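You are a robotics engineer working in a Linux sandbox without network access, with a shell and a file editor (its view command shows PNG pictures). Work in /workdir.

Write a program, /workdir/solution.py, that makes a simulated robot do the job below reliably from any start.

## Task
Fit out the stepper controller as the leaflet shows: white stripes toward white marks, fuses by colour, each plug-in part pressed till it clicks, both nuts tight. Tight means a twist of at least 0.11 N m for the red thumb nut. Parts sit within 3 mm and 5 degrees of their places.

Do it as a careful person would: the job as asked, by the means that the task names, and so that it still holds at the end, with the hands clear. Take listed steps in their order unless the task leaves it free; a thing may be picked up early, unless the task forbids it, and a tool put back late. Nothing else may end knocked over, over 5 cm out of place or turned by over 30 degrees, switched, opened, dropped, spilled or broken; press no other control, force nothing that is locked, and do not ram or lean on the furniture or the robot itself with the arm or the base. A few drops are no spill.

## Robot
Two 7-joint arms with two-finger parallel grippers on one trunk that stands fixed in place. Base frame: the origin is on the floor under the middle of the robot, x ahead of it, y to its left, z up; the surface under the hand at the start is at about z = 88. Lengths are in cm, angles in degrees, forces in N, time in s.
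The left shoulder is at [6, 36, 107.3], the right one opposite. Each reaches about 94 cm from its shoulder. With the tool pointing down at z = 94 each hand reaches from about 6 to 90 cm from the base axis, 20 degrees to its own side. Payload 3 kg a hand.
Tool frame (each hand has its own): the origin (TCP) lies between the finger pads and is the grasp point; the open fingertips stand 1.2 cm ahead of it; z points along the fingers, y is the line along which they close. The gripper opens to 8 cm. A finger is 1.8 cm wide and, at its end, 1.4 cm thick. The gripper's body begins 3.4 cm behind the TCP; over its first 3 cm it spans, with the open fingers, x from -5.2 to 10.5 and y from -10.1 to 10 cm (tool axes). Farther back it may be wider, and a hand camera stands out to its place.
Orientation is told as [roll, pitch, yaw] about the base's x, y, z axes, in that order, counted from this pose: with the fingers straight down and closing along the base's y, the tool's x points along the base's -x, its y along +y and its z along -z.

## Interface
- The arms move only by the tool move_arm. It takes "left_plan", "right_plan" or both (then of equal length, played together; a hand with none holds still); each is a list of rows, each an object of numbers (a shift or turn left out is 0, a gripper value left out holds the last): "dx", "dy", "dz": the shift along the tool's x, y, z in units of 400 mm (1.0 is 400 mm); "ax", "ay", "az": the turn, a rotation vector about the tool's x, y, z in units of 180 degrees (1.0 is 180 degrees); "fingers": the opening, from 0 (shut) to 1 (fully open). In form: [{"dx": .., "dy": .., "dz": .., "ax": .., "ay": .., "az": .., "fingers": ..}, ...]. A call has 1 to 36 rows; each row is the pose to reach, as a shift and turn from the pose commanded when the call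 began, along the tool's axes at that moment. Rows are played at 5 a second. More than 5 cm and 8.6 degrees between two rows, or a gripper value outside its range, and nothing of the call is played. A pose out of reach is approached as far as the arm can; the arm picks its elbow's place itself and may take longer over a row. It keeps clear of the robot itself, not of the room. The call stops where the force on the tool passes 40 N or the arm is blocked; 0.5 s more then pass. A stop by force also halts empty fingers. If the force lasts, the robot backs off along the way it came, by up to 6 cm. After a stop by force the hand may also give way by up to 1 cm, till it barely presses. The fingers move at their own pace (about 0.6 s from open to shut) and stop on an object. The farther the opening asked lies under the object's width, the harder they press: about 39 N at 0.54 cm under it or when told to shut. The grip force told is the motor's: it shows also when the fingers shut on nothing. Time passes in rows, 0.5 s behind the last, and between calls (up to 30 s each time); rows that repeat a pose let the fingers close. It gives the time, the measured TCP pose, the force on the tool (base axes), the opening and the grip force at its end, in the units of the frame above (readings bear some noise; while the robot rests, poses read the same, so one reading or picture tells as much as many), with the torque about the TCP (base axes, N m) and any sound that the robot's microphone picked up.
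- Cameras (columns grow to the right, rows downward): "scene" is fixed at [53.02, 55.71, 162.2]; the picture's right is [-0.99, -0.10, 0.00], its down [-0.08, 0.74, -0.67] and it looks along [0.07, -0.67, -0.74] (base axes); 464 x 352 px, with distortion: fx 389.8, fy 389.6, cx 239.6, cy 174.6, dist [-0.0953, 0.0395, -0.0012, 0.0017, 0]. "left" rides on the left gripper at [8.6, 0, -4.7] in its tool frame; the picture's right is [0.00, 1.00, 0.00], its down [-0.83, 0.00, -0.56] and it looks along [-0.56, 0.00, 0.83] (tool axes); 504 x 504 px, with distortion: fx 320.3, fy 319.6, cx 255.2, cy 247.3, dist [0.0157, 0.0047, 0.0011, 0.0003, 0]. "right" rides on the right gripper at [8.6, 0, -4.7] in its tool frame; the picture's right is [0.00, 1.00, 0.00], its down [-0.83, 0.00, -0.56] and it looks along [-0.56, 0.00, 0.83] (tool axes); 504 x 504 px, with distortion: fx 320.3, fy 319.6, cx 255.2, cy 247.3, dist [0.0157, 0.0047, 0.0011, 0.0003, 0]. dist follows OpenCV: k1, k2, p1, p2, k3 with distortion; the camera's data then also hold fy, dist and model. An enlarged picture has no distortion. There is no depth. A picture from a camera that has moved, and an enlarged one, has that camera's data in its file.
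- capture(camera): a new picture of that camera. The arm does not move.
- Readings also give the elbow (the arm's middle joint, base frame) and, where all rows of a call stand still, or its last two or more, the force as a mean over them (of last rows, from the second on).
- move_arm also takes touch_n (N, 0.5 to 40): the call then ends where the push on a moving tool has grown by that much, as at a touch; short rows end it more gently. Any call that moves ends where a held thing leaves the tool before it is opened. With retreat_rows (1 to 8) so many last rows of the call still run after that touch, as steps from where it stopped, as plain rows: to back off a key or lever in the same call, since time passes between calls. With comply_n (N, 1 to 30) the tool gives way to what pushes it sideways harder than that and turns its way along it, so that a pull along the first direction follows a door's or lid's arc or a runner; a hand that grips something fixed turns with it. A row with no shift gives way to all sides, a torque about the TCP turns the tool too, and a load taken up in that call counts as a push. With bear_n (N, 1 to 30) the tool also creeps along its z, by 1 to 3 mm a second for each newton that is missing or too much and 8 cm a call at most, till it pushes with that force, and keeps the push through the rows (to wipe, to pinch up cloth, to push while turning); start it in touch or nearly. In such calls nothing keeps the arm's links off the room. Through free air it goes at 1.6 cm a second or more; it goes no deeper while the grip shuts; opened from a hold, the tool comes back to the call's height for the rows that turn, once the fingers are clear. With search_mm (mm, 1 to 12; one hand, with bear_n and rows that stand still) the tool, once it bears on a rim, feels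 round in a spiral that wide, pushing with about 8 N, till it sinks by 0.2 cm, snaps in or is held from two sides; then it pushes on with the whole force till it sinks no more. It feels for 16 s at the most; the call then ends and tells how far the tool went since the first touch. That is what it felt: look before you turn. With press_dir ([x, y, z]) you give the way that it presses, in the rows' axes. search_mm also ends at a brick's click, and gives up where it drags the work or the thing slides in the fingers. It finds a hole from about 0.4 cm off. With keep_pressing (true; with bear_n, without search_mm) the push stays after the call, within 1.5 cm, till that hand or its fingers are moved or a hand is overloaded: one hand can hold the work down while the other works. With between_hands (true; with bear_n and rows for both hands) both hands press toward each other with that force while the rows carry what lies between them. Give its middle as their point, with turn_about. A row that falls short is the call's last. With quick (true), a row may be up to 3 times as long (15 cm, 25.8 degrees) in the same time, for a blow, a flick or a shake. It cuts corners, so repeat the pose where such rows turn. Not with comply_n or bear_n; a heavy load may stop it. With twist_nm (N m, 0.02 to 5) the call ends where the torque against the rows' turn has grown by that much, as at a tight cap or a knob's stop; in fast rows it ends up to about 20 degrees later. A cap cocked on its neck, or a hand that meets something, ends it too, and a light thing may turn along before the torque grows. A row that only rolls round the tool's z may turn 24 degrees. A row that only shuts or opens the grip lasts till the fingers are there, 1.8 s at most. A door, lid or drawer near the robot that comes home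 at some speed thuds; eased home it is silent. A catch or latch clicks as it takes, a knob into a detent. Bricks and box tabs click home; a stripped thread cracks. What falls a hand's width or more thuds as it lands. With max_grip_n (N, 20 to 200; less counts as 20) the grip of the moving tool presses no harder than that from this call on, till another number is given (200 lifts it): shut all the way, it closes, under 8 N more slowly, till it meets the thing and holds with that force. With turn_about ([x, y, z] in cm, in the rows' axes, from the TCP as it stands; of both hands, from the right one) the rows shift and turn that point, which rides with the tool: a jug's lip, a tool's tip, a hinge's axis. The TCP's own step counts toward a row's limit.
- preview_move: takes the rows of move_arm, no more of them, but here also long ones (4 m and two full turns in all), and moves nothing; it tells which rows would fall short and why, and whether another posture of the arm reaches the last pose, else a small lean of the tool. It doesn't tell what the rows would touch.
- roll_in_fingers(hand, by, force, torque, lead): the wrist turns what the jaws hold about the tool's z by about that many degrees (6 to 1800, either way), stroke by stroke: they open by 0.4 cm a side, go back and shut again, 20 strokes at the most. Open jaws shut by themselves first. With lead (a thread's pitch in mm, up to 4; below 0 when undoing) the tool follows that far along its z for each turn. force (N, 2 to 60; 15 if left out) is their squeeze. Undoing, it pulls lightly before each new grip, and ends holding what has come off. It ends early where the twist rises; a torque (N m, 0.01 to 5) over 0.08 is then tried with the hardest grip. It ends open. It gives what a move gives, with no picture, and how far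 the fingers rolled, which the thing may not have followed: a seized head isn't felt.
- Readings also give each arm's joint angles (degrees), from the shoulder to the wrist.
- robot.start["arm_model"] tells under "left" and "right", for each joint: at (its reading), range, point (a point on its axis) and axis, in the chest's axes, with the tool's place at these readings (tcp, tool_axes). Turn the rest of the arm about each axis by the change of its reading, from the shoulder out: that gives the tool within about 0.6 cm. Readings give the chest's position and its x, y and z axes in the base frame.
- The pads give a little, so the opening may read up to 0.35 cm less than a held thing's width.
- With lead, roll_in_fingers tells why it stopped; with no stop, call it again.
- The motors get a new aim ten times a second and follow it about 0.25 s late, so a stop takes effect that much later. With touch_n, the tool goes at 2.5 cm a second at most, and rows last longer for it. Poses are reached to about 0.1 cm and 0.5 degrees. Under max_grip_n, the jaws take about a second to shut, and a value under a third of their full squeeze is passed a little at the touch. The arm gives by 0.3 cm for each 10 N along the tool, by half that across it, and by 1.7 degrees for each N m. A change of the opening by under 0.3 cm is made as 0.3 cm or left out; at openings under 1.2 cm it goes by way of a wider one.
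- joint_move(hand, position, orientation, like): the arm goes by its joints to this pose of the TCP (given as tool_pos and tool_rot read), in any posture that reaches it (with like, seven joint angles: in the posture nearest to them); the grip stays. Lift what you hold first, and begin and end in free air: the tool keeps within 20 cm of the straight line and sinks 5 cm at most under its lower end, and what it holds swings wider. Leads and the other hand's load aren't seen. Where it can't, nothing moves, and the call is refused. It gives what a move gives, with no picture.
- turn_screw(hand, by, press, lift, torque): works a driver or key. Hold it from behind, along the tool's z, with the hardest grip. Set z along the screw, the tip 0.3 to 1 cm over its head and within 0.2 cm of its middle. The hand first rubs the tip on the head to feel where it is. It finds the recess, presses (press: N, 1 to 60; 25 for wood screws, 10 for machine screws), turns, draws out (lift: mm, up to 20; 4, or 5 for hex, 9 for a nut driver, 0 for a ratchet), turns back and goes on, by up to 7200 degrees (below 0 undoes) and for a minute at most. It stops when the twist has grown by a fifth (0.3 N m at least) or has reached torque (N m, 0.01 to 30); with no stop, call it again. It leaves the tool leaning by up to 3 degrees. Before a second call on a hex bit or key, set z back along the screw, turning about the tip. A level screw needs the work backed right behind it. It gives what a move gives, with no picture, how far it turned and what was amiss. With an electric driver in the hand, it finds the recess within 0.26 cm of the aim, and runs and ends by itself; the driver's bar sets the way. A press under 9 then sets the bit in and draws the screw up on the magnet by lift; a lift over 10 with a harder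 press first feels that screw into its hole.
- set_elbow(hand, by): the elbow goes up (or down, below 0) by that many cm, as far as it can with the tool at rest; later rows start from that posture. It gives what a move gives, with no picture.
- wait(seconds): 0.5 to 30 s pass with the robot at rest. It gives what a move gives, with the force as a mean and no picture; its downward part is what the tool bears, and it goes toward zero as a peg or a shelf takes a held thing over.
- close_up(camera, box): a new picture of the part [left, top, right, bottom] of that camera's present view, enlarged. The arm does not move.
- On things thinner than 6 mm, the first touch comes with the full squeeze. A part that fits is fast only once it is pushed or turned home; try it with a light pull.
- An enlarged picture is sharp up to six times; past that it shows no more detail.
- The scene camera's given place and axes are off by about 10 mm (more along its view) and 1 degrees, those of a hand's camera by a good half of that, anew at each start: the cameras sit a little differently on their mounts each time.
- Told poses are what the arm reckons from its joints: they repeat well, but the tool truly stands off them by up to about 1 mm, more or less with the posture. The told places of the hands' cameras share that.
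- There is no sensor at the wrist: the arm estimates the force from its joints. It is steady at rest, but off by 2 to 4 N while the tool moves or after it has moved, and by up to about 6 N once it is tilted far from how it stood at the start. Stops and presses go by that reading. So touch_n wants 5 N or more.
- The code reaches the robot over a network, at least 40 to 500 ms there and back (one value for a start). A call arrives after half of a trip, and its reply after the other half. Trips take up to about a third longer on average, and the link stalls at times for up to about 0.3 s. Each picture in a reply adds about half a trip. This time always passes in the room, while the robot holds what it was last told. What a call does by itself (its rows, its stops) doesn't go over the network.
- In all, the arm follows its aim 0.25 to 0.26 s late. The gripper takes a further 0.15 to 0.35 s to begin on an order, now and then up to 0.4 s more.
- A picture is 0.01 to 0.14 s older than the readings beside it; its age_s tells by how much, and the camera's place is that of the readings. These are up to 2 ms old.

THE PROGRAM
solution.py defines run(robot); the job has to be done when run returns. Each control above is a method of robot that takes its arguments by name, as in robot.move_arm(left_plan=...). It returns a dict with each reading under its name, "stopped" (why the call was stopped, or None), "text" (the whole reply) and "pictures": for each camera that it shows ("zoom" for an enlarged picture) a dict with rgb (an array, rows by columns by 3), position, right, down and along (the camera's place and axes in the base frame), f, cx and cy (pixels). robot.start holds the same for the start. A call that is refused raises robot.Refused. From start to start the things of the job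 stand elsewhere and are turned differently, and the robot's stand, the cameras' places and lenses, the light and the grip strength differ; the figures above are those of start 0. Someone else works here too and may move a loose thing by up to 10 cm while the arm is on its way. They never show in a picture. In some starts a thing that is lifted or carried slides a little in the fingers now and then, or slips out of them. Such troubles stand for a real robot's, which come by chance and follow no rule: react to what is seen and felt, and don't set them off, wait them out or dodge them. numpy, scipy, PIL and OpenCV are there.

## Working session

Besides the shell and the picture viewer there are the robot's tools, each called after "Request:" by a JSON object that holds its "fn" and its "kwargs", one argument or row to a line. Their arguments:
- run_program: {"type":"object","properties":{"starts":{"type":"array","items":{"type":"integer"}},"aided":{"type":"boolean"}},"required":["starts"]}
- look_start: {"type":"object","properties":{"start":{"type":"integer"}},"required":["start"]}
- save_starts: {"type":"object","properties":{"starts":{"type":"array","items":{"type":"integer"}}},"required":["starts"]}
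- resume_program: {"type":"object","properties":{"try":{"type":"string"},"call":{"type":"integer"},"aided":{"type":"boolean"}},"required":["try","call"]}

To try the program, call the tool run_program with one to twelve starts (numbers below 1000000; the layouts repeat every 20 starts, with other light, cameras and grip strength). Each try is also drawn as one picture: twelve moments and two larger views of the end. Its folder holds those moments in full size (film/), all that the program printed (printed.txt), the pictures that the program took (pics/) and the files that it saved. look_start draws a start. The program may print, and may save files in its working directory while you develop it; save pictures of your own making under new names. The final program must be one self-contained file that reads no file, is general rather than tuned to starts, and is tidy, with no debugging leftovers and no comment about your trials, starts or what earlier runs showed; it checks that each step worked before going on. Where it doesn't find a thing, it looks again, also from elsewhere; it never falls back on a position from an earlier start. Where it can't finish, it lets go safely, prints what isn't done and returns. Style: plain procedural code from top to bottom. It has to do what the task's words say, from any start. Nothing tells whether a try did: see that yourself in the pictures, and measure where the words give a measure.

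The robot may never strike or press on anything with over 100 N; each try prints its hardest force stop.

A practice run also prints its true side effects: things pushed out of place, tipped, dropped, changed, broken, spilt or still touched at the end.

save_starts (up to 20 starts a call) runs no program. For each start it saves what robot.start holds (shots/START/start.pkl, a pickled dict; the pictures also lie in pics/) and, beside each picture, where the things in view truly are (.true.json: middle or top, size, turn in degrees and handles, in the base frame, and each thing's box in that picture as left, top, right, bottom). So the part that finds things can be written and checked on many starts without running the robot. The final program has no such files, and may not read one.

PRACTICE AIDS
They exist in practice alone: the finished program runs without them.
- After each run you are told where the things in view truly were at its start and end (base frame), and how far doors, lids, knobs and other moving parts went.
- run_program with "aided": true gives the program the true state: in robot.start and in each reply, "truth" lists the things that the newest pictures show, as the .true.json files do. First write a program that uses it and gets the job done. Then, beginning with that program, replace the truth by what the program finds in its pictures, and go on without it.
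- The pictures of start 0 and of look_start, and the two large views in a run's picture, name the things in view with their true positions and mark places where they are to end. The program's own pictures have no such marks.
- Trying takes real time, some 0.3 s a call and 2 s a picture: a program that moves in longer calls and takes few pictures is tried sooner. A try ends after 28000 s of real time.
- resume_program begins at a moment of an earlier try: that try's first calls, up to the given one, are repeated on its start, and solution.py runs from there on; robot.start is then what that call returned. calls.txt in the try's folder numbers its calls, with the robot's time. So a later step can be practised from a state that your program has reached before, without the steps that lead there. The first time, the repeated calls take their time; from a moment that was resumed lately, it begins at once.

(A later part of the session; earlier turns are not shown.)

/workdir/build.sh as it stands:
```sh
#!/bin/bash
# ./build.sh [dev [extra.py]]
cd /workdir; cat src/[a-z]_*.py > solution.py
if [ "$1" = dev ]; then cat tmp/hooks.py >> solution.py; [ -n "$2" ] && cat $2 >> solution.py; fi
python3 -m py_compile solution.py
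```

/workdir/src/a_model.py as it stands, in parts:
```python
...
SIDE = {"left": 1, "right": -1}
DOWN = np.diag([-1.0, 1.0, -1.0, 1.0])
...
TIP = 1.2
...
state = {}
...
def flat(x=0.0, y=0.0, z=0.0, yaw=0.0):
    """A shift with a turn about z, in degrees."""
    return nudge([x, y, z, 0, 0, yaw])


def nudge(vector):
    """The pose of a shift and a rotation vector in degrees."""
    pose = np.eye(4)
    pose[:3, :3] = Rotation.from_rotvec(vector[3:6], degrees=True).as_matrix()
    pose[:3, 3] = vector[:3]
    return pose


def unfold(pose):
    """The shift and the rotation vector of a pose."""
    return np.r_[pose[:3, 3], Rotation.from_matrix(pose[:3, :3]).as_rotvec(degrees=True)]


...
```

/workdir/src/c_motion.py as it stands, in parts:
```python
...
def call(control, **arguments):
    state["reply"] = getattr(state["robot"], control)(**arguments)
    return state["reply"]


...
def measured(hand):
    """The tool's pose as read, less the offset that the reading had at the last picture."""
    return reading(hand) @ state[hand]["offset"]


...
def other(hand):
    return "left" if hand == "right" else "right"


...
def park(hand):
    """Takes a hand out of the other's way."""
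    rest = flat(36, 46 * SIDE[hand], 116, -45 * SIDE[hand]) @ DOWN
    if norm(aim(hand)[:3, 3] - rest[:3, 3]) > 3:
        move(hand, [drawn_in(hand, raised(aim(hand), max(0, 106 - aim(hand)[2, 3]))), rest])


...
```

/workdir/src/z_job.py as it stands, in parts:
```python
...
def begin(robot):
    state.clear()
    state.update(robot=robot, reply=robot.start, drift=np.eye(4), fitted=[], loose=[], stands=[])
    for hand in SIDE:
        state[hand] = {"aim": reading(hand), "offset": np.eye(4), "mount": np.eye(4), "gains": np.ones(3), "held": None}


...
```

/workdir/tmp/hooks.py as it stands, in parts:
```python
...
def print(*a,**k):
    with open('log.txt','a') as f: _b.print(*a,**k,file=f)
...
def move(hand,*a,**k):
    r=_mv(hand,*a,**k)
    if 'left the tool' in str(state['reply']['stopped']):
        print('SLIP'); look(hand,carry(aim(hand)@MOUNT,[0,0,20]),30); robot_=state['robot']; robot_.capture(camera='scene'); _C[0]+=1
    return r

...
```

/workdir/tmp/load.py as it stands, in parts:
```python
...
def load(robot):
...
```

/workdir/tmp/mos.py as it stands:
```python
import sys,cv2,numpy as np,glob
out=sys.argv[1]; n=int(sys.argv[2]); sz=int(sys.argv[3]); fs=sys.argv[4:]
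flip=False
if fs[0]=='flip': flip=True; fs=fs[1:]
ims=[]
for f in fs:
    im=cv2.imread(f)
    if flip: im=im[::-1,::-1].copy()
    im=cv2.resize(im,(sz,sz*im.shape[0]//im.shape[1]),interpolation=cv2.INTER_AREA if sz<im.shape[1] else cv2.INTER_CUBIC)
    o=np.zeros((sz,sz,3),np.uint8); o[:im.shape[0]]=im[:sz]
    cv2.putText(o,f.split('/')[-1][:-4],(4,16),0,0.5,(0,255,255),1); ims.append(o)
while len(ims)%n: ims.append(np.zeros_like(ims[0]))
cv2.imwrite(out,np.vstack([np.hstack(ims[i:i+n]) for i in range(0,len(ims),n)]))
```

```bash
cd /workdir && grep -B7 -A4 SLIP runs/018_start43/log.txt | head -14| cut -c1-330; echo; grep -B5 -A3 SLIP runs/018_start37/log.txt | cut -c1-330; echo; grep -A8 "== driver \[-5.1" runs/018_start40/log.txt | cut -c1-250; cat shots/0/pics/000_scene.true.json | head -c 700; grep -h "left the tool" runs/0*/printed.txt | cut -c1-250
```

```text
    c135 move l bear_n=6 [5.12 0.41 2.53] h=0.13 F [0.4, -1.4, 2.4] Tz 0.2 w 1.3 | 
    c136 move l bear_n=18 [5.15 0.41 2.5 ] h=0.10 F [0.7, -1.1, 18.9] Tz 0.19 w 1.3 | 
    c137 move l bear_n=30 [5.15 0.4  2.4 ] h=-0.00 F [-0.8, 0.6, 30.4] Tz 0.15 w 1.3 |  heard: snap
== driver [1.7 0.3] call 139 t=689
  plan left hold (0.00,0.15,2.30|0.0,0.0,0.0) from (-18.00,-4.75,-3.73|-0.0,-0.0,89.9) to (1.72,0.32,0.10|0.0,0.0,-0.1)
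[v038] m driver 0.79 (-18.01,-4.76,-3.74|-0.0,-0.0,90.0)
    c145 move l  [-1.84 -0.62  7.48] h=5.08 F [1.4, -0.8, 0.6] Tz 0.03 w 0.0 | stopped in row 14 (left hand): the held thing left the tool
SLIP
[v039] Trying again: the left hand did not get where it was sent
  plan left hold (0.00,0.15,2.30|0.0,0.0,0.0) from (-22.59,-4.75,-3.75|0.0,0.0,-0.0) to (1.72,0.32,0.10|0.0,0.0,-0.1)
[v040] m driver 0.76 (-22.63,-4.69,-3.75|0.0,0.0,0.4)
[v041] held 0.53 (0.02,0.04,0.02|0.0,0.0,-0.1) 0.68 (0.11,0.04,-0.06|-0.0,5.0,-0.0)  board 0.61 (0.02,0.01,0.03|-0.0,0.0,-0.1)
--
    c351 move r bear_n=10 search_mm=3 [-7.31 -0.36  5.99] h=1.10 F [2.0, -1.1, 6.7] Tz 0.07 w 1.49 |  the right tool went since the first touch: [0.07, -0.37, -0.04]

    c263 move r bear_n=30 [ 4.97 -3.95  2.44] h=0.00 F [-0.8, -0.2, 30.6] Tz 0.05 w 1.85 |  heard: snap
== pillar [8.  0.3] call 265 t=1242
  plan right hold (0.00,0.00,3.00|0.0,0.0,0.0) from (22.63,4.91,-3.75|-0.0,0.0,180.0) to (7.96,0.29,0.00|-0.0,-0.0,-179.8)
[v064] m pillar 0.81 (22.62,4.97,-3.75|-0.0,0.0,180.0)
    c271 move r  [7.99 0.28 8.19] h=5.75 F [0.0, 0.2, 0.2] Tz 0.09 w 0.0 | stopped in row 12 (right hand): the held thing left the tool
SLIP
[v065] Trying again: the right hand did not get where it was sent
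  plan left hold (0.00,0.00,3.00|0.0,0.0,0.0) from (-22.59,4.80,-3.75|-0.0,-0.0,-0.0) to (7.96,0.29,0.00|0.0,0.0,0.2)
[v066] m pillar 0.88 (-22.67,4.83,-3.74|-0.0,-0.0,-0.0)

== driver [-5.1  0.3] call 182 t=858
  plan left hold (0.00,0.15,2.30|0.0,0.0,0.0) from (-27.19,-4.67,-3.75|-0.0,-0.0,-89.7) to (-5.11,0.31,0.10|0.0,0.0,-0.1)
[v052] m driver 0.31 (-27.20,-4.63,-3.75|-0.0,-0.0,-89.8)
Trying again: the driver is no longer where it was
[v053] m driver 0.54 (-27.20,-4.69,-3.75|0.0,0.0,-89.4)
  plan left hold (0.00,0.15,2.30|0.0,0.0,0.0) from (-27.20,-4.69,-3.75|0.0,0.0,-89.4) to (-5.11,0.31,0.10|0.0,0.0,-0.1)
[v054] m driver 0.33 (-27.19,-4.63,-3.74|0.0,0.0,-89.9)
Trying again: the driver is no longer where it was
[v055] m driver 0.54 (-27.17,-4.69,-3.75|-0.0,-0.0,-89.6)
{"time_s": 0.0, "things": [{"name": "controller base", "centre": [62.9, -2.1, 94.6], "size": [19.6, 12.4, 8.2], "yaw": -92.0, "tilt": 0, "foot_top_z": [90.4, 98.7], "box": [192, 143, 257, 227]}, {"name": "white pillar", "centre": [68.5, 20.3, 91.9], "size": [1.4, 1.4, 3.0], "yaw": -92.0, "tilt": 0, "foot_top_z": [90.4, 93.4], "box": [181, 263, 190, 277]}, {"name": "white pillar", "centre": [67.0, -24.9, 91.9], "size": [1.4, 1.4, 3.0], "yaw": -92.0, "tilt": 0, "foot_top_z": [90.4, 93.4], "box": [219, 117, 225, 130]}, {"name": "fan bridge", "centre": [73.9, -2.5, 91.9], "size": [18.0, 3.4, 1.3], "yaw": -92.0, "tilt": 0, "foot_top_z": [91.2, 92.5], "box": [165, 157, 197, 215]}, {"name": "purple    move_arm left {} pos [64.29, 14.66, 101.81] [0.0, -0.2, -23.1] F [1.9, 1.5, -0.5] T [-0.16, 0.23, -0.05] w 0.0 29.6 | stopped in row 6 (left hand): the held thing left the tool; the commanded pose is now the measured one ['heard: thud', 'stopped 
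    c254 move r  [17.94 -0.01  6.52] F [-1.0, 0.6, 0.1] Tz 0.01 w 0.0 | stopped in row 4 (right hand): the held thing left the tool
```

```bash
cd /workdir && rm -f tmp/m.png; ls runs/018_start43/pics | grep -E "^14|scene"; python3 tmp/mos.py tmp/m.png 3 500 runs/018_start43/v0{38,39}.png runs/018_start43/pics/147_scene.png runs/018_start37/v065.png runs/018_start40/v05{2,3}.png; sed -n 143,148p runs/018_start43/calls.txt | cut -c1-250
```

```text
000_scene.json
000_scene.png
143_zoom.json
143_zoom.png
148_zoom.json
148_zoom.png
180_scene.json
180_scene.png
415_scene.json
415_scene.png
143 343.3 s move_arm
144 345.1 s move_arm
145 348.4 s move_arm
146 348.4 s close_up
147 348.5 s capture
148 351.8 s move_arm[ WARN:0@0.043] global loadsave.cpp:275 findDecoder imread_('runs/018_start43/pics/147_scene.png'): can't open/read file: check file path/integrity
Traceback (most recent call last):
  File "/workdir/tmp/mos.py", line 9, in <module>
    im=cv2.resize(im,(sz,sz*im.shape[0]//im.shape[1]),interpolation=cv2.INTER_AREA if sz<im.shape[1] else cv2.INTER_CUBIC)
                            ^^^^^^^^
AttributeError: 'NoneType' object has no attribute 'shape'
```

View /workdir/tmp/m.png

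```text
The path /workdir/tmp/m.png does not exist. Please provide a valid path.
```

```bash
cd /workdir && python3 tmp/mos.py tmp/m.png 3 500 runs/018_start43/v0{38,39}.png runs/018_start43/pics/180_scene.png runs/018_start37/v065.png runs/018_start40/v05{2,3}.png
```

```text
(no output)
```

View /workdir/tmp/m.png

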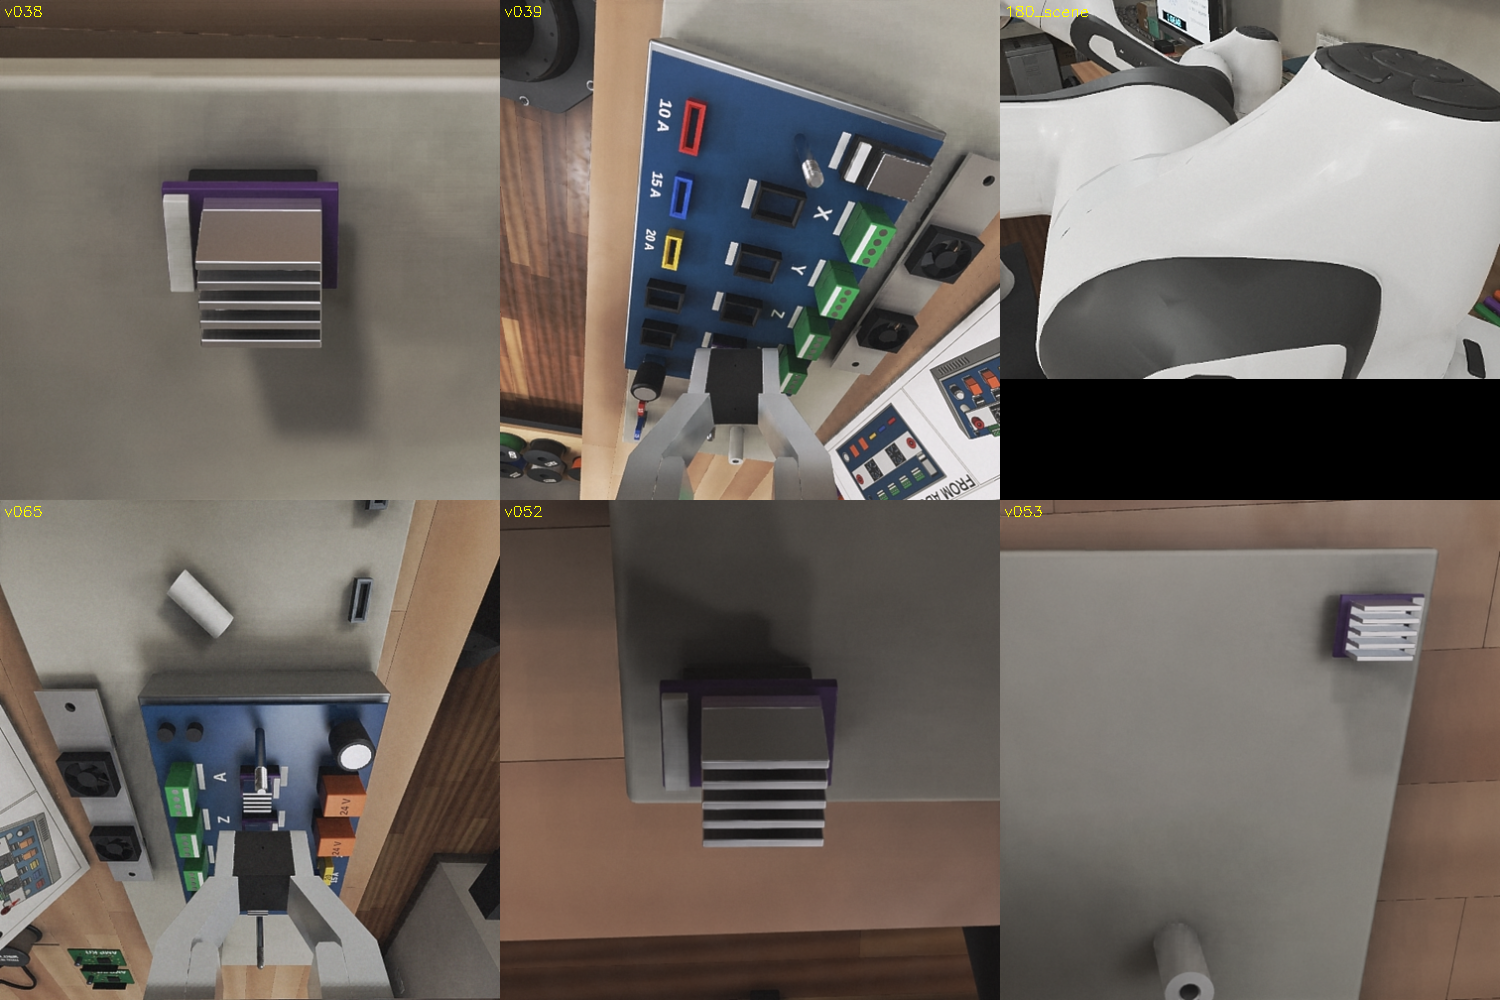

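```bash
cd /workdir && cat > tmp/x1.py <<'E'

def run(robot):
    import glob
    state.clear(); state.update(_pk.load(open('/workdir/runs/018_start44/v062.pkl','rb'))['state']); state.update(robot=robot,reply=robot.start)
    h='right'; state[h]['aim']=measured(h)
    def tr():
        r=robot.capture(camera=h)
        print('   truth',[t for t in r['truth'] if 'nut' in t['name']] if isinstance(r['truth'],list) else r['truth'])
    print(robot.start['text'][-600:])
    tr()
    for by in (150,150,150,150,150,400,400):
        r=call('roll_in_fingers',hand=h,by=by,force=15,torque=0.16,lead=0.8); tr()
    print(r['text'])
E
./build.sh dev tmp/x1.py; sed -n 319,324p runs/018_start44/calls.txt
```

```text
319 728.7 s move_arm
320 730.7 s move_arm
321 794.4 s roll_in_fingers
322 851.1 s roll_in_fingers
323 852.6 s move_arm
324 854.0 s move_arm
```

Request:
{"fn": "resume_program", "kwargs": {
  "try": "018_start44",
  "call": 322,
  "aided": true
}}

```text
start 44: the program ran to its end; ended at 1051 s after 15 calls; force stops 1, the hardest at 41 N; side effects: none; picture: runs/019_start44/film.png
truly, at the start (base frame, cm): controller base middle [68.8, 0.2, 94.6], turned -90.0 degrees; white pillar middle [73.9, 22.7, 91.9], turned -90.0 degrees; white pillar middle [73.5, -22.5, 91.9], turned -90.0 degrees; fan bridge middle [79.8, 0.1, 91.9], turned -90.0 degrees; purple motor driver middle [64.1, 13.6, 91.4], turned -90.0 degrees; green terminal block middle [68.7, 13.6, 91.4], turned -90.0 degrees; purple motor driver middle [64.2, 18.2, 91.4], turned 0.0 degrees; green terminal block middle [68.8, 18.2, 91.4], turned -90.0 degrees; purple motor driver middle [64.2, 22.8, 91.4], turned -90.0 degrees; green terminal block middle [68.8, 22.8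, 91.4], turned 0.0 degrees; purple motor driver middle [64.2, 27.4, 91.4], turned 180.0 degrees; green terminal block middle [68.8, 27.4, 91.4], turned -90.0 degrees; red fuse middle [63.9, -17.8, 91.4], turned -90.0 degrees; blue fuse middle [63.8, -22.4, 91.4], turned -90.0 degrees; yellow fuse middle [63.9, -13.2, 91.4], turned -90.0 degrees; orange relay middle [68.5, -13.2, 91.5], turned -90.0 degrees
truly, at the end (base frame, cm): controller base middle [68.7, 0.4, 94.6], turned -90.0 degrees; white pillar middle [68.9, 8.4, 95.7], turned -90.0 degrees; white pillar middle [69.0, -7.6, 95.7], turned -90.0 degrees; fan bridge middle [68.9, 0.4, 97.9], turned -90.0 degrees; purple motor driver middle [68.9, -4.7, 95.3], turned -90.0 degrees; green terminal block middle [73.0, -4.7, 95.3], turned -90.0 degrees; purple motor driver middle [68.9, -1.3, 95.3], turned -90.0 degrees; green terminal block middle [73.0, -1.3, 95.3], turned -90.0 degrees; purple motor driver middle [68.9, 2.1, 95.3], turned -90.0 degrees; green terminal block middle [73.0, 2.1, 95.3], turned -90.0 degrees; purple motor driver middle [68.9, 5.5, 95.3], turned -90.0 degrees; green terminal block middle [73.0, 5.5, 95.3], turned -90.0 degrees; red fuse middle [64.7, 7.8, 95.3], turned -90.0 degrees; blue fuse middle [64.7, 4.8, 95.3], turned -90.0 degrees; yellow fuse middle [64.7, 1.8, 95.3], turned -90.0 degrees; orange relay middle [64.7, -1.4, 95.4], turned -90.0 degrees
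```

```bash
cd /workdir && cut -c1-420 runs/019_start44/log.txt
```

```text
left_elbow: [-8.49, 27.59, 135.31]
right_tool_pos: [69.13, 8.48, 99.4]
right_tool_rot: [0.3, -0.2, 99.2]
right_contact_force: [0.6, -1.5, 0.9]
right_mean force: [0.77, -1.58, 0.97]
right_ft_torque: [0.1, -0.05, 0.16]
right_gripper_width: 2.46
right_finger_force: 0.1
right_joint angles: [25.5, 50.2, 17.5, 55.4, -13.4, 76.4, -58.9]
right_elbow: [31.41, -21.11, 121.52]
chest position: [0.0, -0.02, 107.3]
chest axes: [[1.0, 0.0, 0.0], [0.0, 1.0, 0.0], [0.0, 0.0, 1.0]]
stops so far: 1, the hardest at 41 N
fingers rolled: 583.0
strokes: 6
stopped: the twist at the wrist rose to the torque asked for
   truth []
    c1 roll r by=150 force=15 torque=0.16 lead=0.8 [-8.21  0.17  5.08]  F [0.8, -1.1, 0.3] Tz -0.03 w 2.42 |  fingers rolled: 150.0 strokes: 2
   truth []
    c2 roll r by=150 force=15 torque=0.16 lead=0.8 [-8.16  0.18  5.13]  F [1.0, -0.5, -0.8] Tz 0.05 w 2.53 |  fingers rolled: 150.0 strokes: 4
   truth []
    c3 roll r by=150 force=15 torque=0.16 lead=0.8 [-8.12  0.03  5.06]  F [-0.2, -0.8, 0.4] Tz 0.13 w 2.53 |  fingers rolled: 150.0 strokes: 4
   truth []
    c4 roll r by=150 force=15 torque=0.16 lead=0.8 [-8.2  -0.02  5.02]  F [0.8, -0.6, 0.3] Tz 0.07 w 2.53 |  fingers rolled: 150.0 strokes: 2
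   truth []
    c5 roll r by=150 force=15 torque=0.16 lead=0.8 [-8.21  0.    5.03]  F [0.7, -0.9, 0.2] Tz 0.05 w 2.54 |  fingers rolled: 150.0 strokes: 2
   truth []
    c6 roll r by=400 force=15 torque=0.16 lead=0.8 [-8.14  0.11  5.  ]  F [1.1, -1.0, 0.1] Tz 0.08 w 2.42 |  fingers rolled: 400.0 strokes: 6
   truth []
    c7 roll r by=400 force=15 torque=0.16 lead=0.8 [-8.16  0.05  4.97]  F [1.7, 0.5, 0.9] Tz 0.08 w 2.5 |  fingers rolled: 400.0 strokes: 7
   truth []
clock: 1051.4
left_tool_pos: [35.93, 45.92, 116.1]
left_tool_rot: [0.0, 0.1, -44.9]
left_contact_force: [0.0, -1.6, 0.8]
left_mean force: [0.08, -1.42, 0.8]
left_ft_torque: [0.16, 0.06, -0.18]
left_gripper_width: 3.5
left_finger_force: 0.0
left_joint angles: [-26.6, -45.3, 6.2, 145.1, 4.4, 80.0, -67.9]
left_elbow: [-8.49, 27.7, 135.42]
right_tool_pos: [68.94, 8.47, 99.28]
right_tool_rot: [0.5, -0.2, 18.1]
right_contact_force: [1.7, 0.5, 0.9]
right_mean force: [1.69, 0.61, 0.8]
right_ft_torque: [-0.07, 0.26, 0.08]
right_gripper_width: 2.5
right_finger_force: 0.1
right_joint angles: [31.6, 48.0, 6.2, 57.9, -4.3, 74.0, 18.8]
right_elbow: [30.2, -20.11, 122.39]
chest position: [0.0, -0.02, 107.3]
chest axes: [[1.0, 0.0, 0.0], [0.0, 1.0, 0.0], [0.0, 0.0, 1.0]]
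stops so far: 1, the hardest at 41 N
fingers rolled: 400.0
strokes: 7
```

```bash
cd /workdir && ls runs/019_start44/pics | head -30; python3 - <<'E'
import json,glob
for f in sorted(glob.glob('/workdir/shots/0/pics/*.true.json'))+sorted(glob.glob('/workdir/runs/019_start44/pics/*.true.json'))[:2]:
    d=json.load(open(f)); print(f,len(d['things']),[t['name'][:14] for t in d['things']], [k for k in d if k!='things'])
E
```

```text
373_right.json
373_right.png
375_right.json
375_right.png
377_right.json
377_right.png
380_right.json
380_right.png
382_right.json
382_right.png
384_right.json
384_right.png
387_right.json
387_right.png
389_right.json
389_right.png
/workdir/shots/0/pics/000_left.true.json 16 ['controller bas', 'white pillar', 'white pillar', 'fan bridge', 'purple motor d', 'green terminal', 'purple motor d', 'green terminal', 'purple motor d', 'green terminal', 'purple motor d', 'green terminal', 'red fuse', 'blue fuse', 'yellow fuse', 'orange relay'] ['time_s']
/workdir/shots/0/pics/000_right.true.json 16 ['controller bas', 'white pillar', 'white pillar', 'fan bridge', 'purple motor d', 'green terminal', 'purple motor d', 'green terminal', 'purple motor d', 'green terminal', 'purple motor d', 'green terminal', 'red fuse', 'blue fuse', 'yellow fuse', 'orange relay'] ['time_s']
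/workdir/shots/0/pics/000_scene.true.json 16 ['controller bas', 'white pillar', 'white pillar', 'fan bridge', 'purple motor d', 'green terminal', 'purple motor d', 'green terminal', 'purple motor d', 'green terminal', 'purple motor d', 'green terminal', 'red fuse', 'blue fuse', 'yellow fuse', 'orange relay'] ['time_s']
```

```bash
cd /workdir && cat > tmp/x1.py <<'E'

def run(robot):
    state.clear(); state.update(_pk.load(open('/workdir/runs/018_start44/v062.pkl','rb'))['state']); state.update(robot=robot,reply=robot.start)
    h='right'; state[h]['aim']=measured(h)
    def tr():
        r=robot.close_up(camera=h,box=[205,290,305,400])
        print('   truth',[{k:v for k,v in t.items() if k not in('box','size')} for t in r['truth'] if 'nut' in t['name'] or 'bridge' in t['name']],len(r['truth']))
    tr()
    for by,f,tq in ((90,15,.16),(90,15,.16),(90,40,.16),(90,40,.12),(90,40,.25),(-60,40,.05),(120,60,.16)):
        r=call('roll_in_fingers',hand=h,by=by,force=f,torque=tq,lead=0.8 if by>0 else -0.8); tr(); print(r['clock'])
E
./build.sh dev tmp/x1.py
```

```text
(no output)
```

Request:
{"fn": "resume_program", "kwargs": {
  "try": "018_start44",
  "call": 322,
  "aided": true
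}}

```text
start 44: the program ran to its end; ended at 948 s after 15 calls; force stops 0; side effects: none; picture: runs/020_start44/film.png
truly, at the start (base frame, cm): controller base middle [68.8, 0.2, 94.6], turned -90.0 degrees; white pillar middle [73.9, 22.7, 91.9], turned -90.0 degrees; white pillar middle [73.5, -22.5, 91.9], turned -90.0 degrees; fan bridge middle [79.8, 0.1, 91.9], turned -90.0 degrees; purple motor driver middle [64.1, 13.6, 91.4], turned -90.0 degrees; green terminal block middle [68.7, 13.6, 91.4], turned -90.0 degrees; purple motor driver middle [64.2, 18.2, 91.4], turned 0.0 degrees; green terminal block middle [68.8, 18.2, 91.4], turned -90.0 degrees; purple motor driver middle [64.2, 22.8, 91.4], turned -90.0 degrees; green terminal block middle [68.8, 22.8, 91.4], turned 0.0 degrees; purple motor driver middle [64.2, 27.4, 91.4], turned 180.0 degrees; green terminal block middle [68.8, 27.4, 91.4], turned -90.0 degrees; red fuse middle [63.9, -17.8, 91.4], turned -90.0 degrees; blue fuse middle [63.8, -22.4, 91.4], turned -90.0 degrees; yellow fuse middle [63.9, -13.2, 91.4], turned -90.0 degrees; orange relay middle [68.5, -13.2, 91.5], turned -90.0 degrees
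truly, at the end (base frame, cm): controller base middle [68.8, 0.3, 94.6], turned -90.0 degrees; white pillar middle [69.1, 8.3, 95.7], turned -90.0 degrees; white pillar middle [69.0, -7.7, 95.7], turned -91.0 degrees; fan bridge middle [69.0, 0.3, 97.9], turned -90.0 degrees; purple motor driver middle [69.0, -4.8, 95.3], turned -91.0 degrees; green terminal block middle [73.1, -4.8, 95.3], turned -91.0 degrees; purple motor driver middle [69.0, -1.4, 95.3], turned -90.0 degrees; green terminal block middle [73.1, -1.4, 95.3], turned -91.0 degrees; purple motor driver middle [69.0, 2.0, 95.3], turned -91.0 degrees; green terminal block middle [73.1, 2.0, 95.3], turned -91.0 degrees; purple motor driver middle [69.0, 5.4, 95.3], turned -91.0 degrees; green terminal block middle [73.1, 5.4, 95.3], turned -91.0 degrees; red fuse middle [64.9, 7.8, 95.3], turned -91.0 degrees; blue fuse middle [64.8, 4.8, 95.3], turned -91.0 degrees; yellow fuse middle [64.8, 1.7, 95.3], turned -91.0 degrees; orange relay middle [64.8, -1.5, 95.4], turned -91.0 degrees
```

```bash
cd /workdir && cut -c1-420 runs/020_start44/log.txt
```

```text
   truth [{'name': 'fan bridge', 'centre': [69.1, 0.3, 98.0], 'yaw': -91.0, 'tilt': 0, 'foot_top_z': [97.4, 98.7]}] 16
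    c1 roll r by=90 force=15 torque=0.16 lead=0.8 [-8.11  0.21  5.07]  F [2.5, 0.1, -0.4] Tz 0.09 w 2.46 |  fingers rolled: 90.0 strokes: 2
   truth [{'name': 'fan bridge', 'centre': [69.0, 0.3, 98.0], 'yaw': -91.0, 'tilt': 0, 'foot_top_z': [97.4, 98.7]}] 16
860.2
    c2 roll r by=90 force=15 torque=0.16 lead=0.8 [-8.12  0.24  5.02]  F [0.0, -1.3, -0.2] Tz 0.1 w 2.43 |  fingers rolled: 90.0 strokes: 2
   truth [{'name': 'fan bridge', 'centre': [69.0, 0.3, 97.9], 'yaw': -91.0, 'tilt': 0, 'foot_top_z': [97.2, 98.5]}] 16
875.1
    c3 roll r by=90 force=40 torque=0.16 lead=0.8 [-8.14  0.18  5.  ]  F [-0.4, 0.0, -1.1] Tz 0.06 w 2.38 |  fingers rolled: 90.0 strokes: 2
   truth [{'name': 'fan bridge', 'centre': [69.0, 0.3, 97.9], 'yaw': -91.0, 'tilt': 0, 'foot_top_z': [97.2, 98.5]}] 16
889.6
    c4 roll r by=90 force=40 torque=0.12 lead=0.8 [-8.1   0.16  4.97]  F [-0.6, 0.7, 0.7] Tz -0.01 w 2.42 |  fingers rolled: 90.0 strokes: 2
   truth [{'name': 'fan bridge', 'centre': [69.0, 0.3, 97.9], 'yaw': -91.0, 'tilt': 0, 'foot_top_z': [97.2, 98.5]}] 16
911.4
    c5 roll r by=90 force=40 torque=0.25 lead=0.8 [-8.16  0.16  4.92]  F [-0.2, -1.1, 0.6] Tz 0.11 w 2.38 |  fingers rolled: 90.0 strokes: 2
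   truth [{'name': 'fan bridge', 'centre': [69.0, 0.3, 97.9], 'yaw': -91.0, 'tilt': 0, 'foot_top_z': [97.2, 98.5]}] 16
925.9
    c6 roll r by=-60 force=40 torque=0.05 lead=-0.8 [-8.06  0.24  5.03]  F [0.6, -0.9, -1.3] Tz -0.12 w 2.43 |  fingers rolled: -60.0 strokes: 1
   truth [{'name': 'fan bridge', 'centre': [69.0, 0.3, 97.9], 'yaw': -90.0, 'tilt': 0, 'foot_top_z': [97.2, 98.5]}] 16
932.4
    c7 roll r by=120 force=60 torque=0.16 lead=0.8 [-8.07  0.17  5.01]  F [1.4, 0.2, 0.7] Tz -0.02 w 2.38 |  fingers rolled: 120.0 strokes: 2
   truth [{'name': 'fan bridge', 'centre': [69.0, 0.3, 97.9], 'yaw': -90.0, 'tilt': 0, 'foot_top_z': [97.2, 98.5]}] 16
947.5
```

```bash
cd /workdir && rm -f tmp/m.png; ls runs/020_start44/pics runs/018_start44/film | tr '\n' ' '; python3 tmp/mos.py tmp/m.png 3 500 runs/018_start44/v06{0,2}.png runs/018_start44/v064.png $(ls runs/020_start44/pics/*zoom.png | sed -n '1p;3p;8p'); grep -A9 "== bridge" runs/018_start44/log.txt | cut -c1-300;  grep -A5 "== bridge" runs/018_start36/log.txt | cut -c1-300
```

```text
runs/018_start44/film: 00_0s.png 01_42s.png 02_71s.png 03_122s.png 04_157s.png 05_222s.png 06_279s.png 07_397s.png 08_495s.png 09_684s.png 10_851s.png 11_1008s.png  runs/020_start44/pics: 374_zoom.json 374_zoom.png 376_zoom.json 376_zoom.png 378_zoom.json 378_zoom.png 380_zoom.json 380_zoom.png 383_zoom.json 383_zoom.png 385_zoom.json 385_zoom.png 387_zoom.json 387_zoom.png 389_zoom.json 389_zoom.png == bridge [0.  0.3] call 291 t=1326
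  plan left hold (3.40,0.45,1.82|-3.9,3.9,89.9) from (0.01,11.10,-2.96|-0.0,0.0,180.0) to (-0.17,0.44,3.00|0.0,0.0,179.1)
[v059] m bridge 0.41 (-0.03,11.15,-2.95|0.0,-0.0,180.0)
[v060] held 0.37 (-0.00,0.01,-0.02|-0.1,-0.0,0.4) 0.37 (0.00,0.02,-0.02|-0.1,-0.2,0.4)  board 0.03 (0.24,0.04,-0.10|0.0,0.0,-0.1)
    c301 move l touch_n=7 [-3.17 -0.11  6.28] h=1.53 F [0.5, -1.2, 2.8] Tz -0.23 w 2.9 | stopped in row 1 (left hand): the force on the tool changed by as much as was asked
    c302 move l bear_n=5 [-3.16 -0.14  6.28] h=1.53 F [0.3, -1.1, 4.9] Tz -0.28 w 2.9 | 
    c303 move l bear_n=10 search_mm=3 [-3.5   0.11  4.94] h=0.19 F [-0.4, -0.7, 4.5] Tz -0.23 w 2.91 | stopped in row 3 (left hand): it sank and bears again, or is held from two sides the left tool went since the first touch: [0.27, 0.36, -1.34]
== nut [-8.   0.3] call 305 t=1402
  plan right hold (0.00,0.00,1.60|0.0,0.0,0.0) from (22.61,-0.05,-3.76|-0.0,-0.0,-180.0) to (-7.76,0.34,3.30|0.0,0.0,179.9)
[v061] m nut 0.94 (22.67,-0.09,-3.77|-0.0,-0.0,-180.0)
== bridge [0.  0.3] call 282 t=1236
  plan right hold (3.40,0.00,1.75|-0.0,-0.0,-90.0) from (0.00,11.07,-2.95|-0.0,-0.0,0.1) to (-0.10,0.24,3.00|0.0,0.0,0.5)
[v058] m bridge 0.54 (-0.03,11.18,-2.95|-0.0,-0.0,0.1)
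[v059] held 0.55 (-0.01,-0.01,-0.03|-0.1,-0.0,-0.1) 0.57 (0.00,-0.01,-0.05|-0.1,-0.1,-0.1)  board 0.34 (-0.13,-0.07,0.02|0.2,0.0,0.5)
    c294 move r bear_n=5 [3.21 0.31 4.96] h=0.15 F [0.0, -1.1, 4.4] Tz 0.09 w 2.89 | 
== nut [-8.   0.3] call 296 t=1292
```

View /workdir/tmp/m.png

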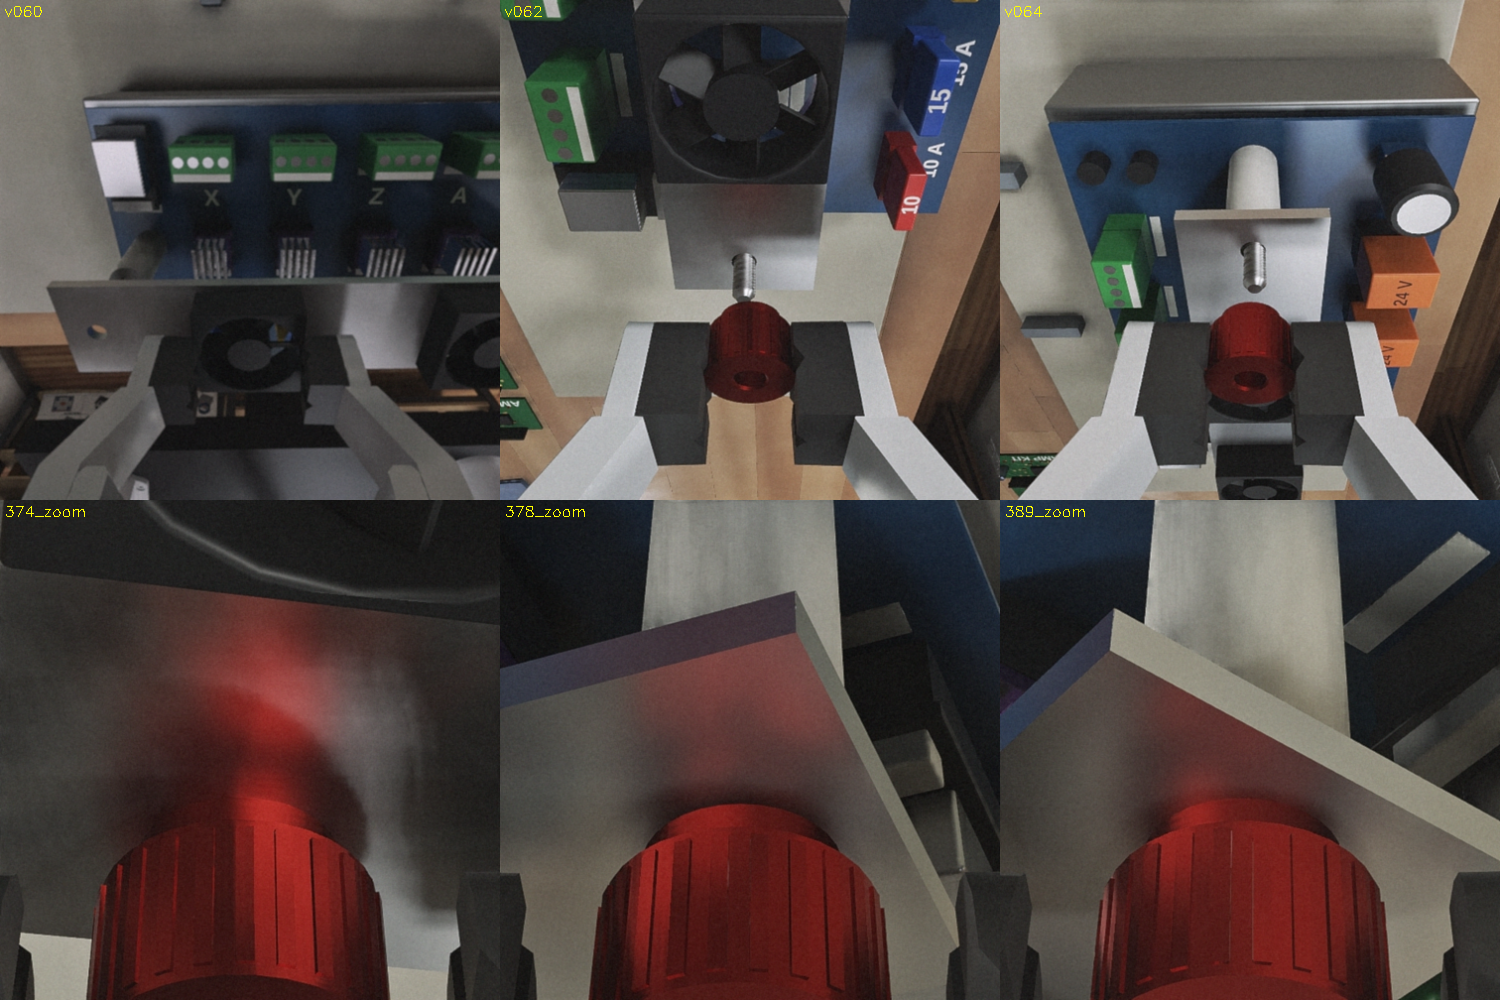

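```bash
cd /workdir
cat > tmp/x1.py <<'E'

def run(robot):
    begin(robot)
    b=[t for t in robot.start['truth'] if 'base' in t['name']][0]
    T=flat(*b['centre'][:2],94.15,b['yaw'])
    for h in SIDE: state[h]['tray']=T
    for h in SIDE:
        park(other(h))
        for x in (-4,):
          for head,leans in((180,(45,65,80,90)),(180-35*SIDE[h],(65,90)),(0,(-40,-55))):
            for lean in leans:
                P=T@flat(x,-5.3,5.0,90+head)@DOWN@nudge([0,0,0,0,lean,0])@flat(z=-TIP)
                try:
                    ok=move(h,[P]); r=state['reply']
                    print(h,x,head,lean,'z',P[:3,2],ok,unfold(inv(P)@measured(h)),r[h+'_joint angles'],r[h+'_elbow'],r[h+'_contact_force'])
                except Exception as e: print(h,head,lean,e)
            move(h,[T@flat(x,-5.3,9.0,90+head)@DOWN])
E
./build.sh dev tmp/x1.py
```

```text
(no output)
```

Request:
{"fn": "run_program", "kwargs": {
  "starts": [44,51,33],
  "aided": true
}}

```text
start 44: the program ran to its end; ended at 78 s after 24 calls; force stops 0; side effects: none; picture: runs/021_start44/film.png
truly, at the start (base frame, cm): controller base middle [68.8, 0.2, 94.6], turned -90.0 degrees; white pillar middle [73.9, 22.7, 91.9], turned -90.0 degrees; white pillar middle [73.5, -22.5, 91.9], turned -90.0 degrees; fan bridge middle [79.8, 0.1, 91.9], turned -90.0 degrees; purple motor driver middle [64.1, 13.6, 91.4], turned -90.0 degrees; green terminal block middle [68.7, 13.6, 91.4], turned -90.0 degrees; purple motor driver middle [64.2, 18.2, 91.4], turned 0.0 degrees; green terminal block middle [68.8, 18.2, 91.4], turned -90.0 degrees; purple motor driver middle [64.2, 22.8, 91.4], turned -90.0 degrees; green terminal block middle [68.8, 22.8, 91.4], turned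 0.0 degrees; purple motor driver middle [64.2, 27.4, 91.4], turned 180.0 degrees; green terminal block middle [68.8, 27.4, 91.4], turned -90.0 degrees; red fuse middle [63.9, -17.8, 91.4], turned -90.0 degrees; blue fuse middle [63.8, -22.4, 91.4], turned -90.0 degrees; yellow fuse middle [63.9, -13.2, 91.4], turned -90.0 degrees; orange relay middle [68.5, -13.2, 91.5], turned -90.0 degrees
truly, at the end (base frame, cm): controller base middle [68.8, 0.2, 94.6], turned -90.0 degrees; white pillar middle [73.9, 22.7, 91.9], turned -90.0 degrees; white pillar middle [73.5, -22.5, 91.9], turned -90.0 degrees; fan bridge middle [79.8, 0.1, 91.9], turned -90.0 degrees; purple motor driver middle [64.1, 13.6, 91.4], turned -90.0 degrees; green terminal block middle [68.7, 13.6, 91.4], turned -90.0 degrees; purple motor driver middle [64.2, 18.2, 91.4], turned 0.0 degrees; green terminal block middle [68.8, 18.2, 91.4], turned -90.0 degrees; purple motor driver middle [64.2, 22.8, 91.4], turned -90.0 degrees; green terminal block middle [68.8, 22.8, 91.4], turned 0.0 degrees; purple motor driver middle [64.2, 27.4, 91.4], turned 180.0 degrees; green terminal block middle [68.8, 27.4, 91.4], turned -90.0 degrees; red fuse middle [63.9, -17.8, 91.4], turned -90.0 degrees; blue fuse middle [63.8, -22.4, 91.4], turned -90.0 degrees; yellow fuse middle [63.9, -13.2, 91.4], turned -90.0 degrees; orange relay middle [68.5, -13.2, 91.5], turned -90.0 degrees

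start 51: the program ran to its end; ended at 82 s after 24 calls; force stops 0; side effects: none; picture: runs/021_start51/film.png
truly, at the start (base frame, cm): controller base middle [57.0, 3.8, 94.6], turned -92.0 degrees; white pillar middle [62.6, 26.2, 91.9], turned -92.0 degrees; white pillar middle [61.0, -19.0, 91.9], turned -92.0 degrees; fan bridge middle [68.0, 3.4, 91.9], turned -92.0 degrees; purple motor driver middle [52.6, 17.3, 91.4], turned -92.0 degrees; green terminal block middle [57.2, 17.2, 91.4], turned -92.0 degrees; purple motor driver middle [52.8, 21.9, 91.4], turned -2.0 degrees; green terminal block middle [57.4, 21.8, 91.4], turned -92.0 degrees; purple motor driver middle [53.0, 26.5, 91.4], turned -92.0 degrees; green terminal block middle [57.6, 26.4, 91.4], turned -2.0 degrees; purple motor driver middle [53.1, 31.1, 91.4], turned 178.0 degrees; green terminal block middle [57.7, 31.0, 91.4], turned -92.0 degrees; red fuse middle [51.5, -14.0, 91.4], turned -92.0 degrees; blue fuse middle [51.4, -18.6, 91.4], turned -92.0 degrees; yellow fuse middle [51.7, -9.4, 91.4], turned -92.0 degrees; orange relay middle [56.3, -9.6, 91.5], turned -92.0 degrees
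truly, at the end (base frame, cm): controller base middle [57.0, 3.8, 94.6], turned -92.0 degrees; white pillar middle [62.6, 26.2, 91.9], turned -92.0 degrees; white pillar middle [61.0, -19.0, 91.9], turned -92.0 degrees; fan bridge middle [68.0, 3.4, 91.9], turned -92.0 degrees; purple motor driver middle [52.6, 17.3, 91.4], turned -92.0 degrees; green terminal block middle [57.2, 17.2, 91.4], turned -92.0 degrees; purple motor driver middle [52.8, 21.9, 91.4], turned -2.0 degrees; green terminal block middle [57.4, 21.8, 91.4], turned -92.0 degrees; purple motor driver middle [53.0, 26.5, 91.4], turned -92.0 degrees; green terminal block middle [57.6, 26.4, 91.4], turned -2.0 degrees; purple motor driver middle [53.1, 31.1, 91.4], turned 178.0 degrees; green terminal block middle [57.7, 31.0, 91.4], turned -92.0 degrees; red fuse middle [51.5, -14.0, 91.4], turned -92.0 degrees; blue fuse middle [51.4, -18.6, 91.4], turned -92.0 degrees; yellow fuse middle [51.7, -9.4, 91.4], turned -92.0 degrees; orange relay middle [56.3, -9.6, 91.5], turned -92.0 degrees

start 33: the program ran to its end; ended at 85 s after 24 calls; force stops 0; side effects: none; picture: runs/021_start33/film.png
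truly, at the start (base frame, cm): controller base middle [58.6, 12.5, 94.6], turned -91.0 degrees; white pillar middle [63.8, 35.0, 91.9], turned -91.0 degrees; white pillar middle [63.0, -10.1, 91.9], turned -91.0 degrees; fan bridge middle [69.6, 12.3, 91.9], turned -91.0 degrees; purple motor driver middle [54.0, 26.0, 91.4], turned -91.0 degrees; green terminal block middle [58.6, 25.9, 91.4], turned -91.0 degrees; purple motor driver middle [54.1, 30.6, 91.4], turned -1.0 degrees; green terminal block middle [58.7, 30.5, 91.4], turned -91.0 degrees; purple motor driver middle [54.2, 35.2, 91.4], turned -91.0 degrees; green terminal block middle [58.8, 35.1, 91.4], turned -1.0 degrees; purple motor driver middle [54.3, 39.8, 91.4], turned 179.0 degrees; green terminal block middle [58.9, 39.7, 91.4], turned -91.0 degrees; red fuse middle [53.5, -5.4, 91.4], turned -91.0 degrees; blue fuse middle [53.4, -10.0, 91.4], turned -91.0 degrees; yellow fuse middle [53.5, -0.8, 91.4], turned -91.0 degrees; orange relay middle [58.1, -0.9, 91.5], turned -91.0 degrees
truly, at the end (base frame, cm): controller base middle [58.6, 12.5, 94.6], turned -91.0 degrees; white pillar middle [63.8, 35.0, 91.9], turned -91.0 degrees; fan bridge middle [69.6, 12.3, 91.9], turned -91.0 degrees; purple motor driver middle [54.0, 26.0, 91.4], turned -91.0 degrees; green terminal block middle [58.6, 25.9, 91.4], turned -91.0 degrees; purple motor driver middle [54.1, 30.6, 91.4], turned -1.0 degrees; green terminal block middle [58.7, 30.5, 91.4], turned -91.0 degrees; purple motor driver middle [54.2, 35.2, 91.4], turned -91.0 degrees; green terminal block middle [58.8, 35.1, 91.4], turned -1.0 degrees; purple motor driver middle [54.3, 39.8, 91.4], turned 179.0 degrees; green terminal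 block middle [58.9, 39.7, 91.4], turned -91.0 degrees; yellow fuse middle [53.5, -0.8, 91.4], turned -91.0 degrees; orange relay middle [58.1, -0.9, 91.5], turned -91.0 degrees; processor module middle [64.4, 39.6, 91.2], turned -91.0 degrees; controller kit board middle [61.8, 12.5, 89.6], turned -91.0 degrees; controller leaflet middle [86.7, 5.4, 101.3], turned -94.0 degrees
```

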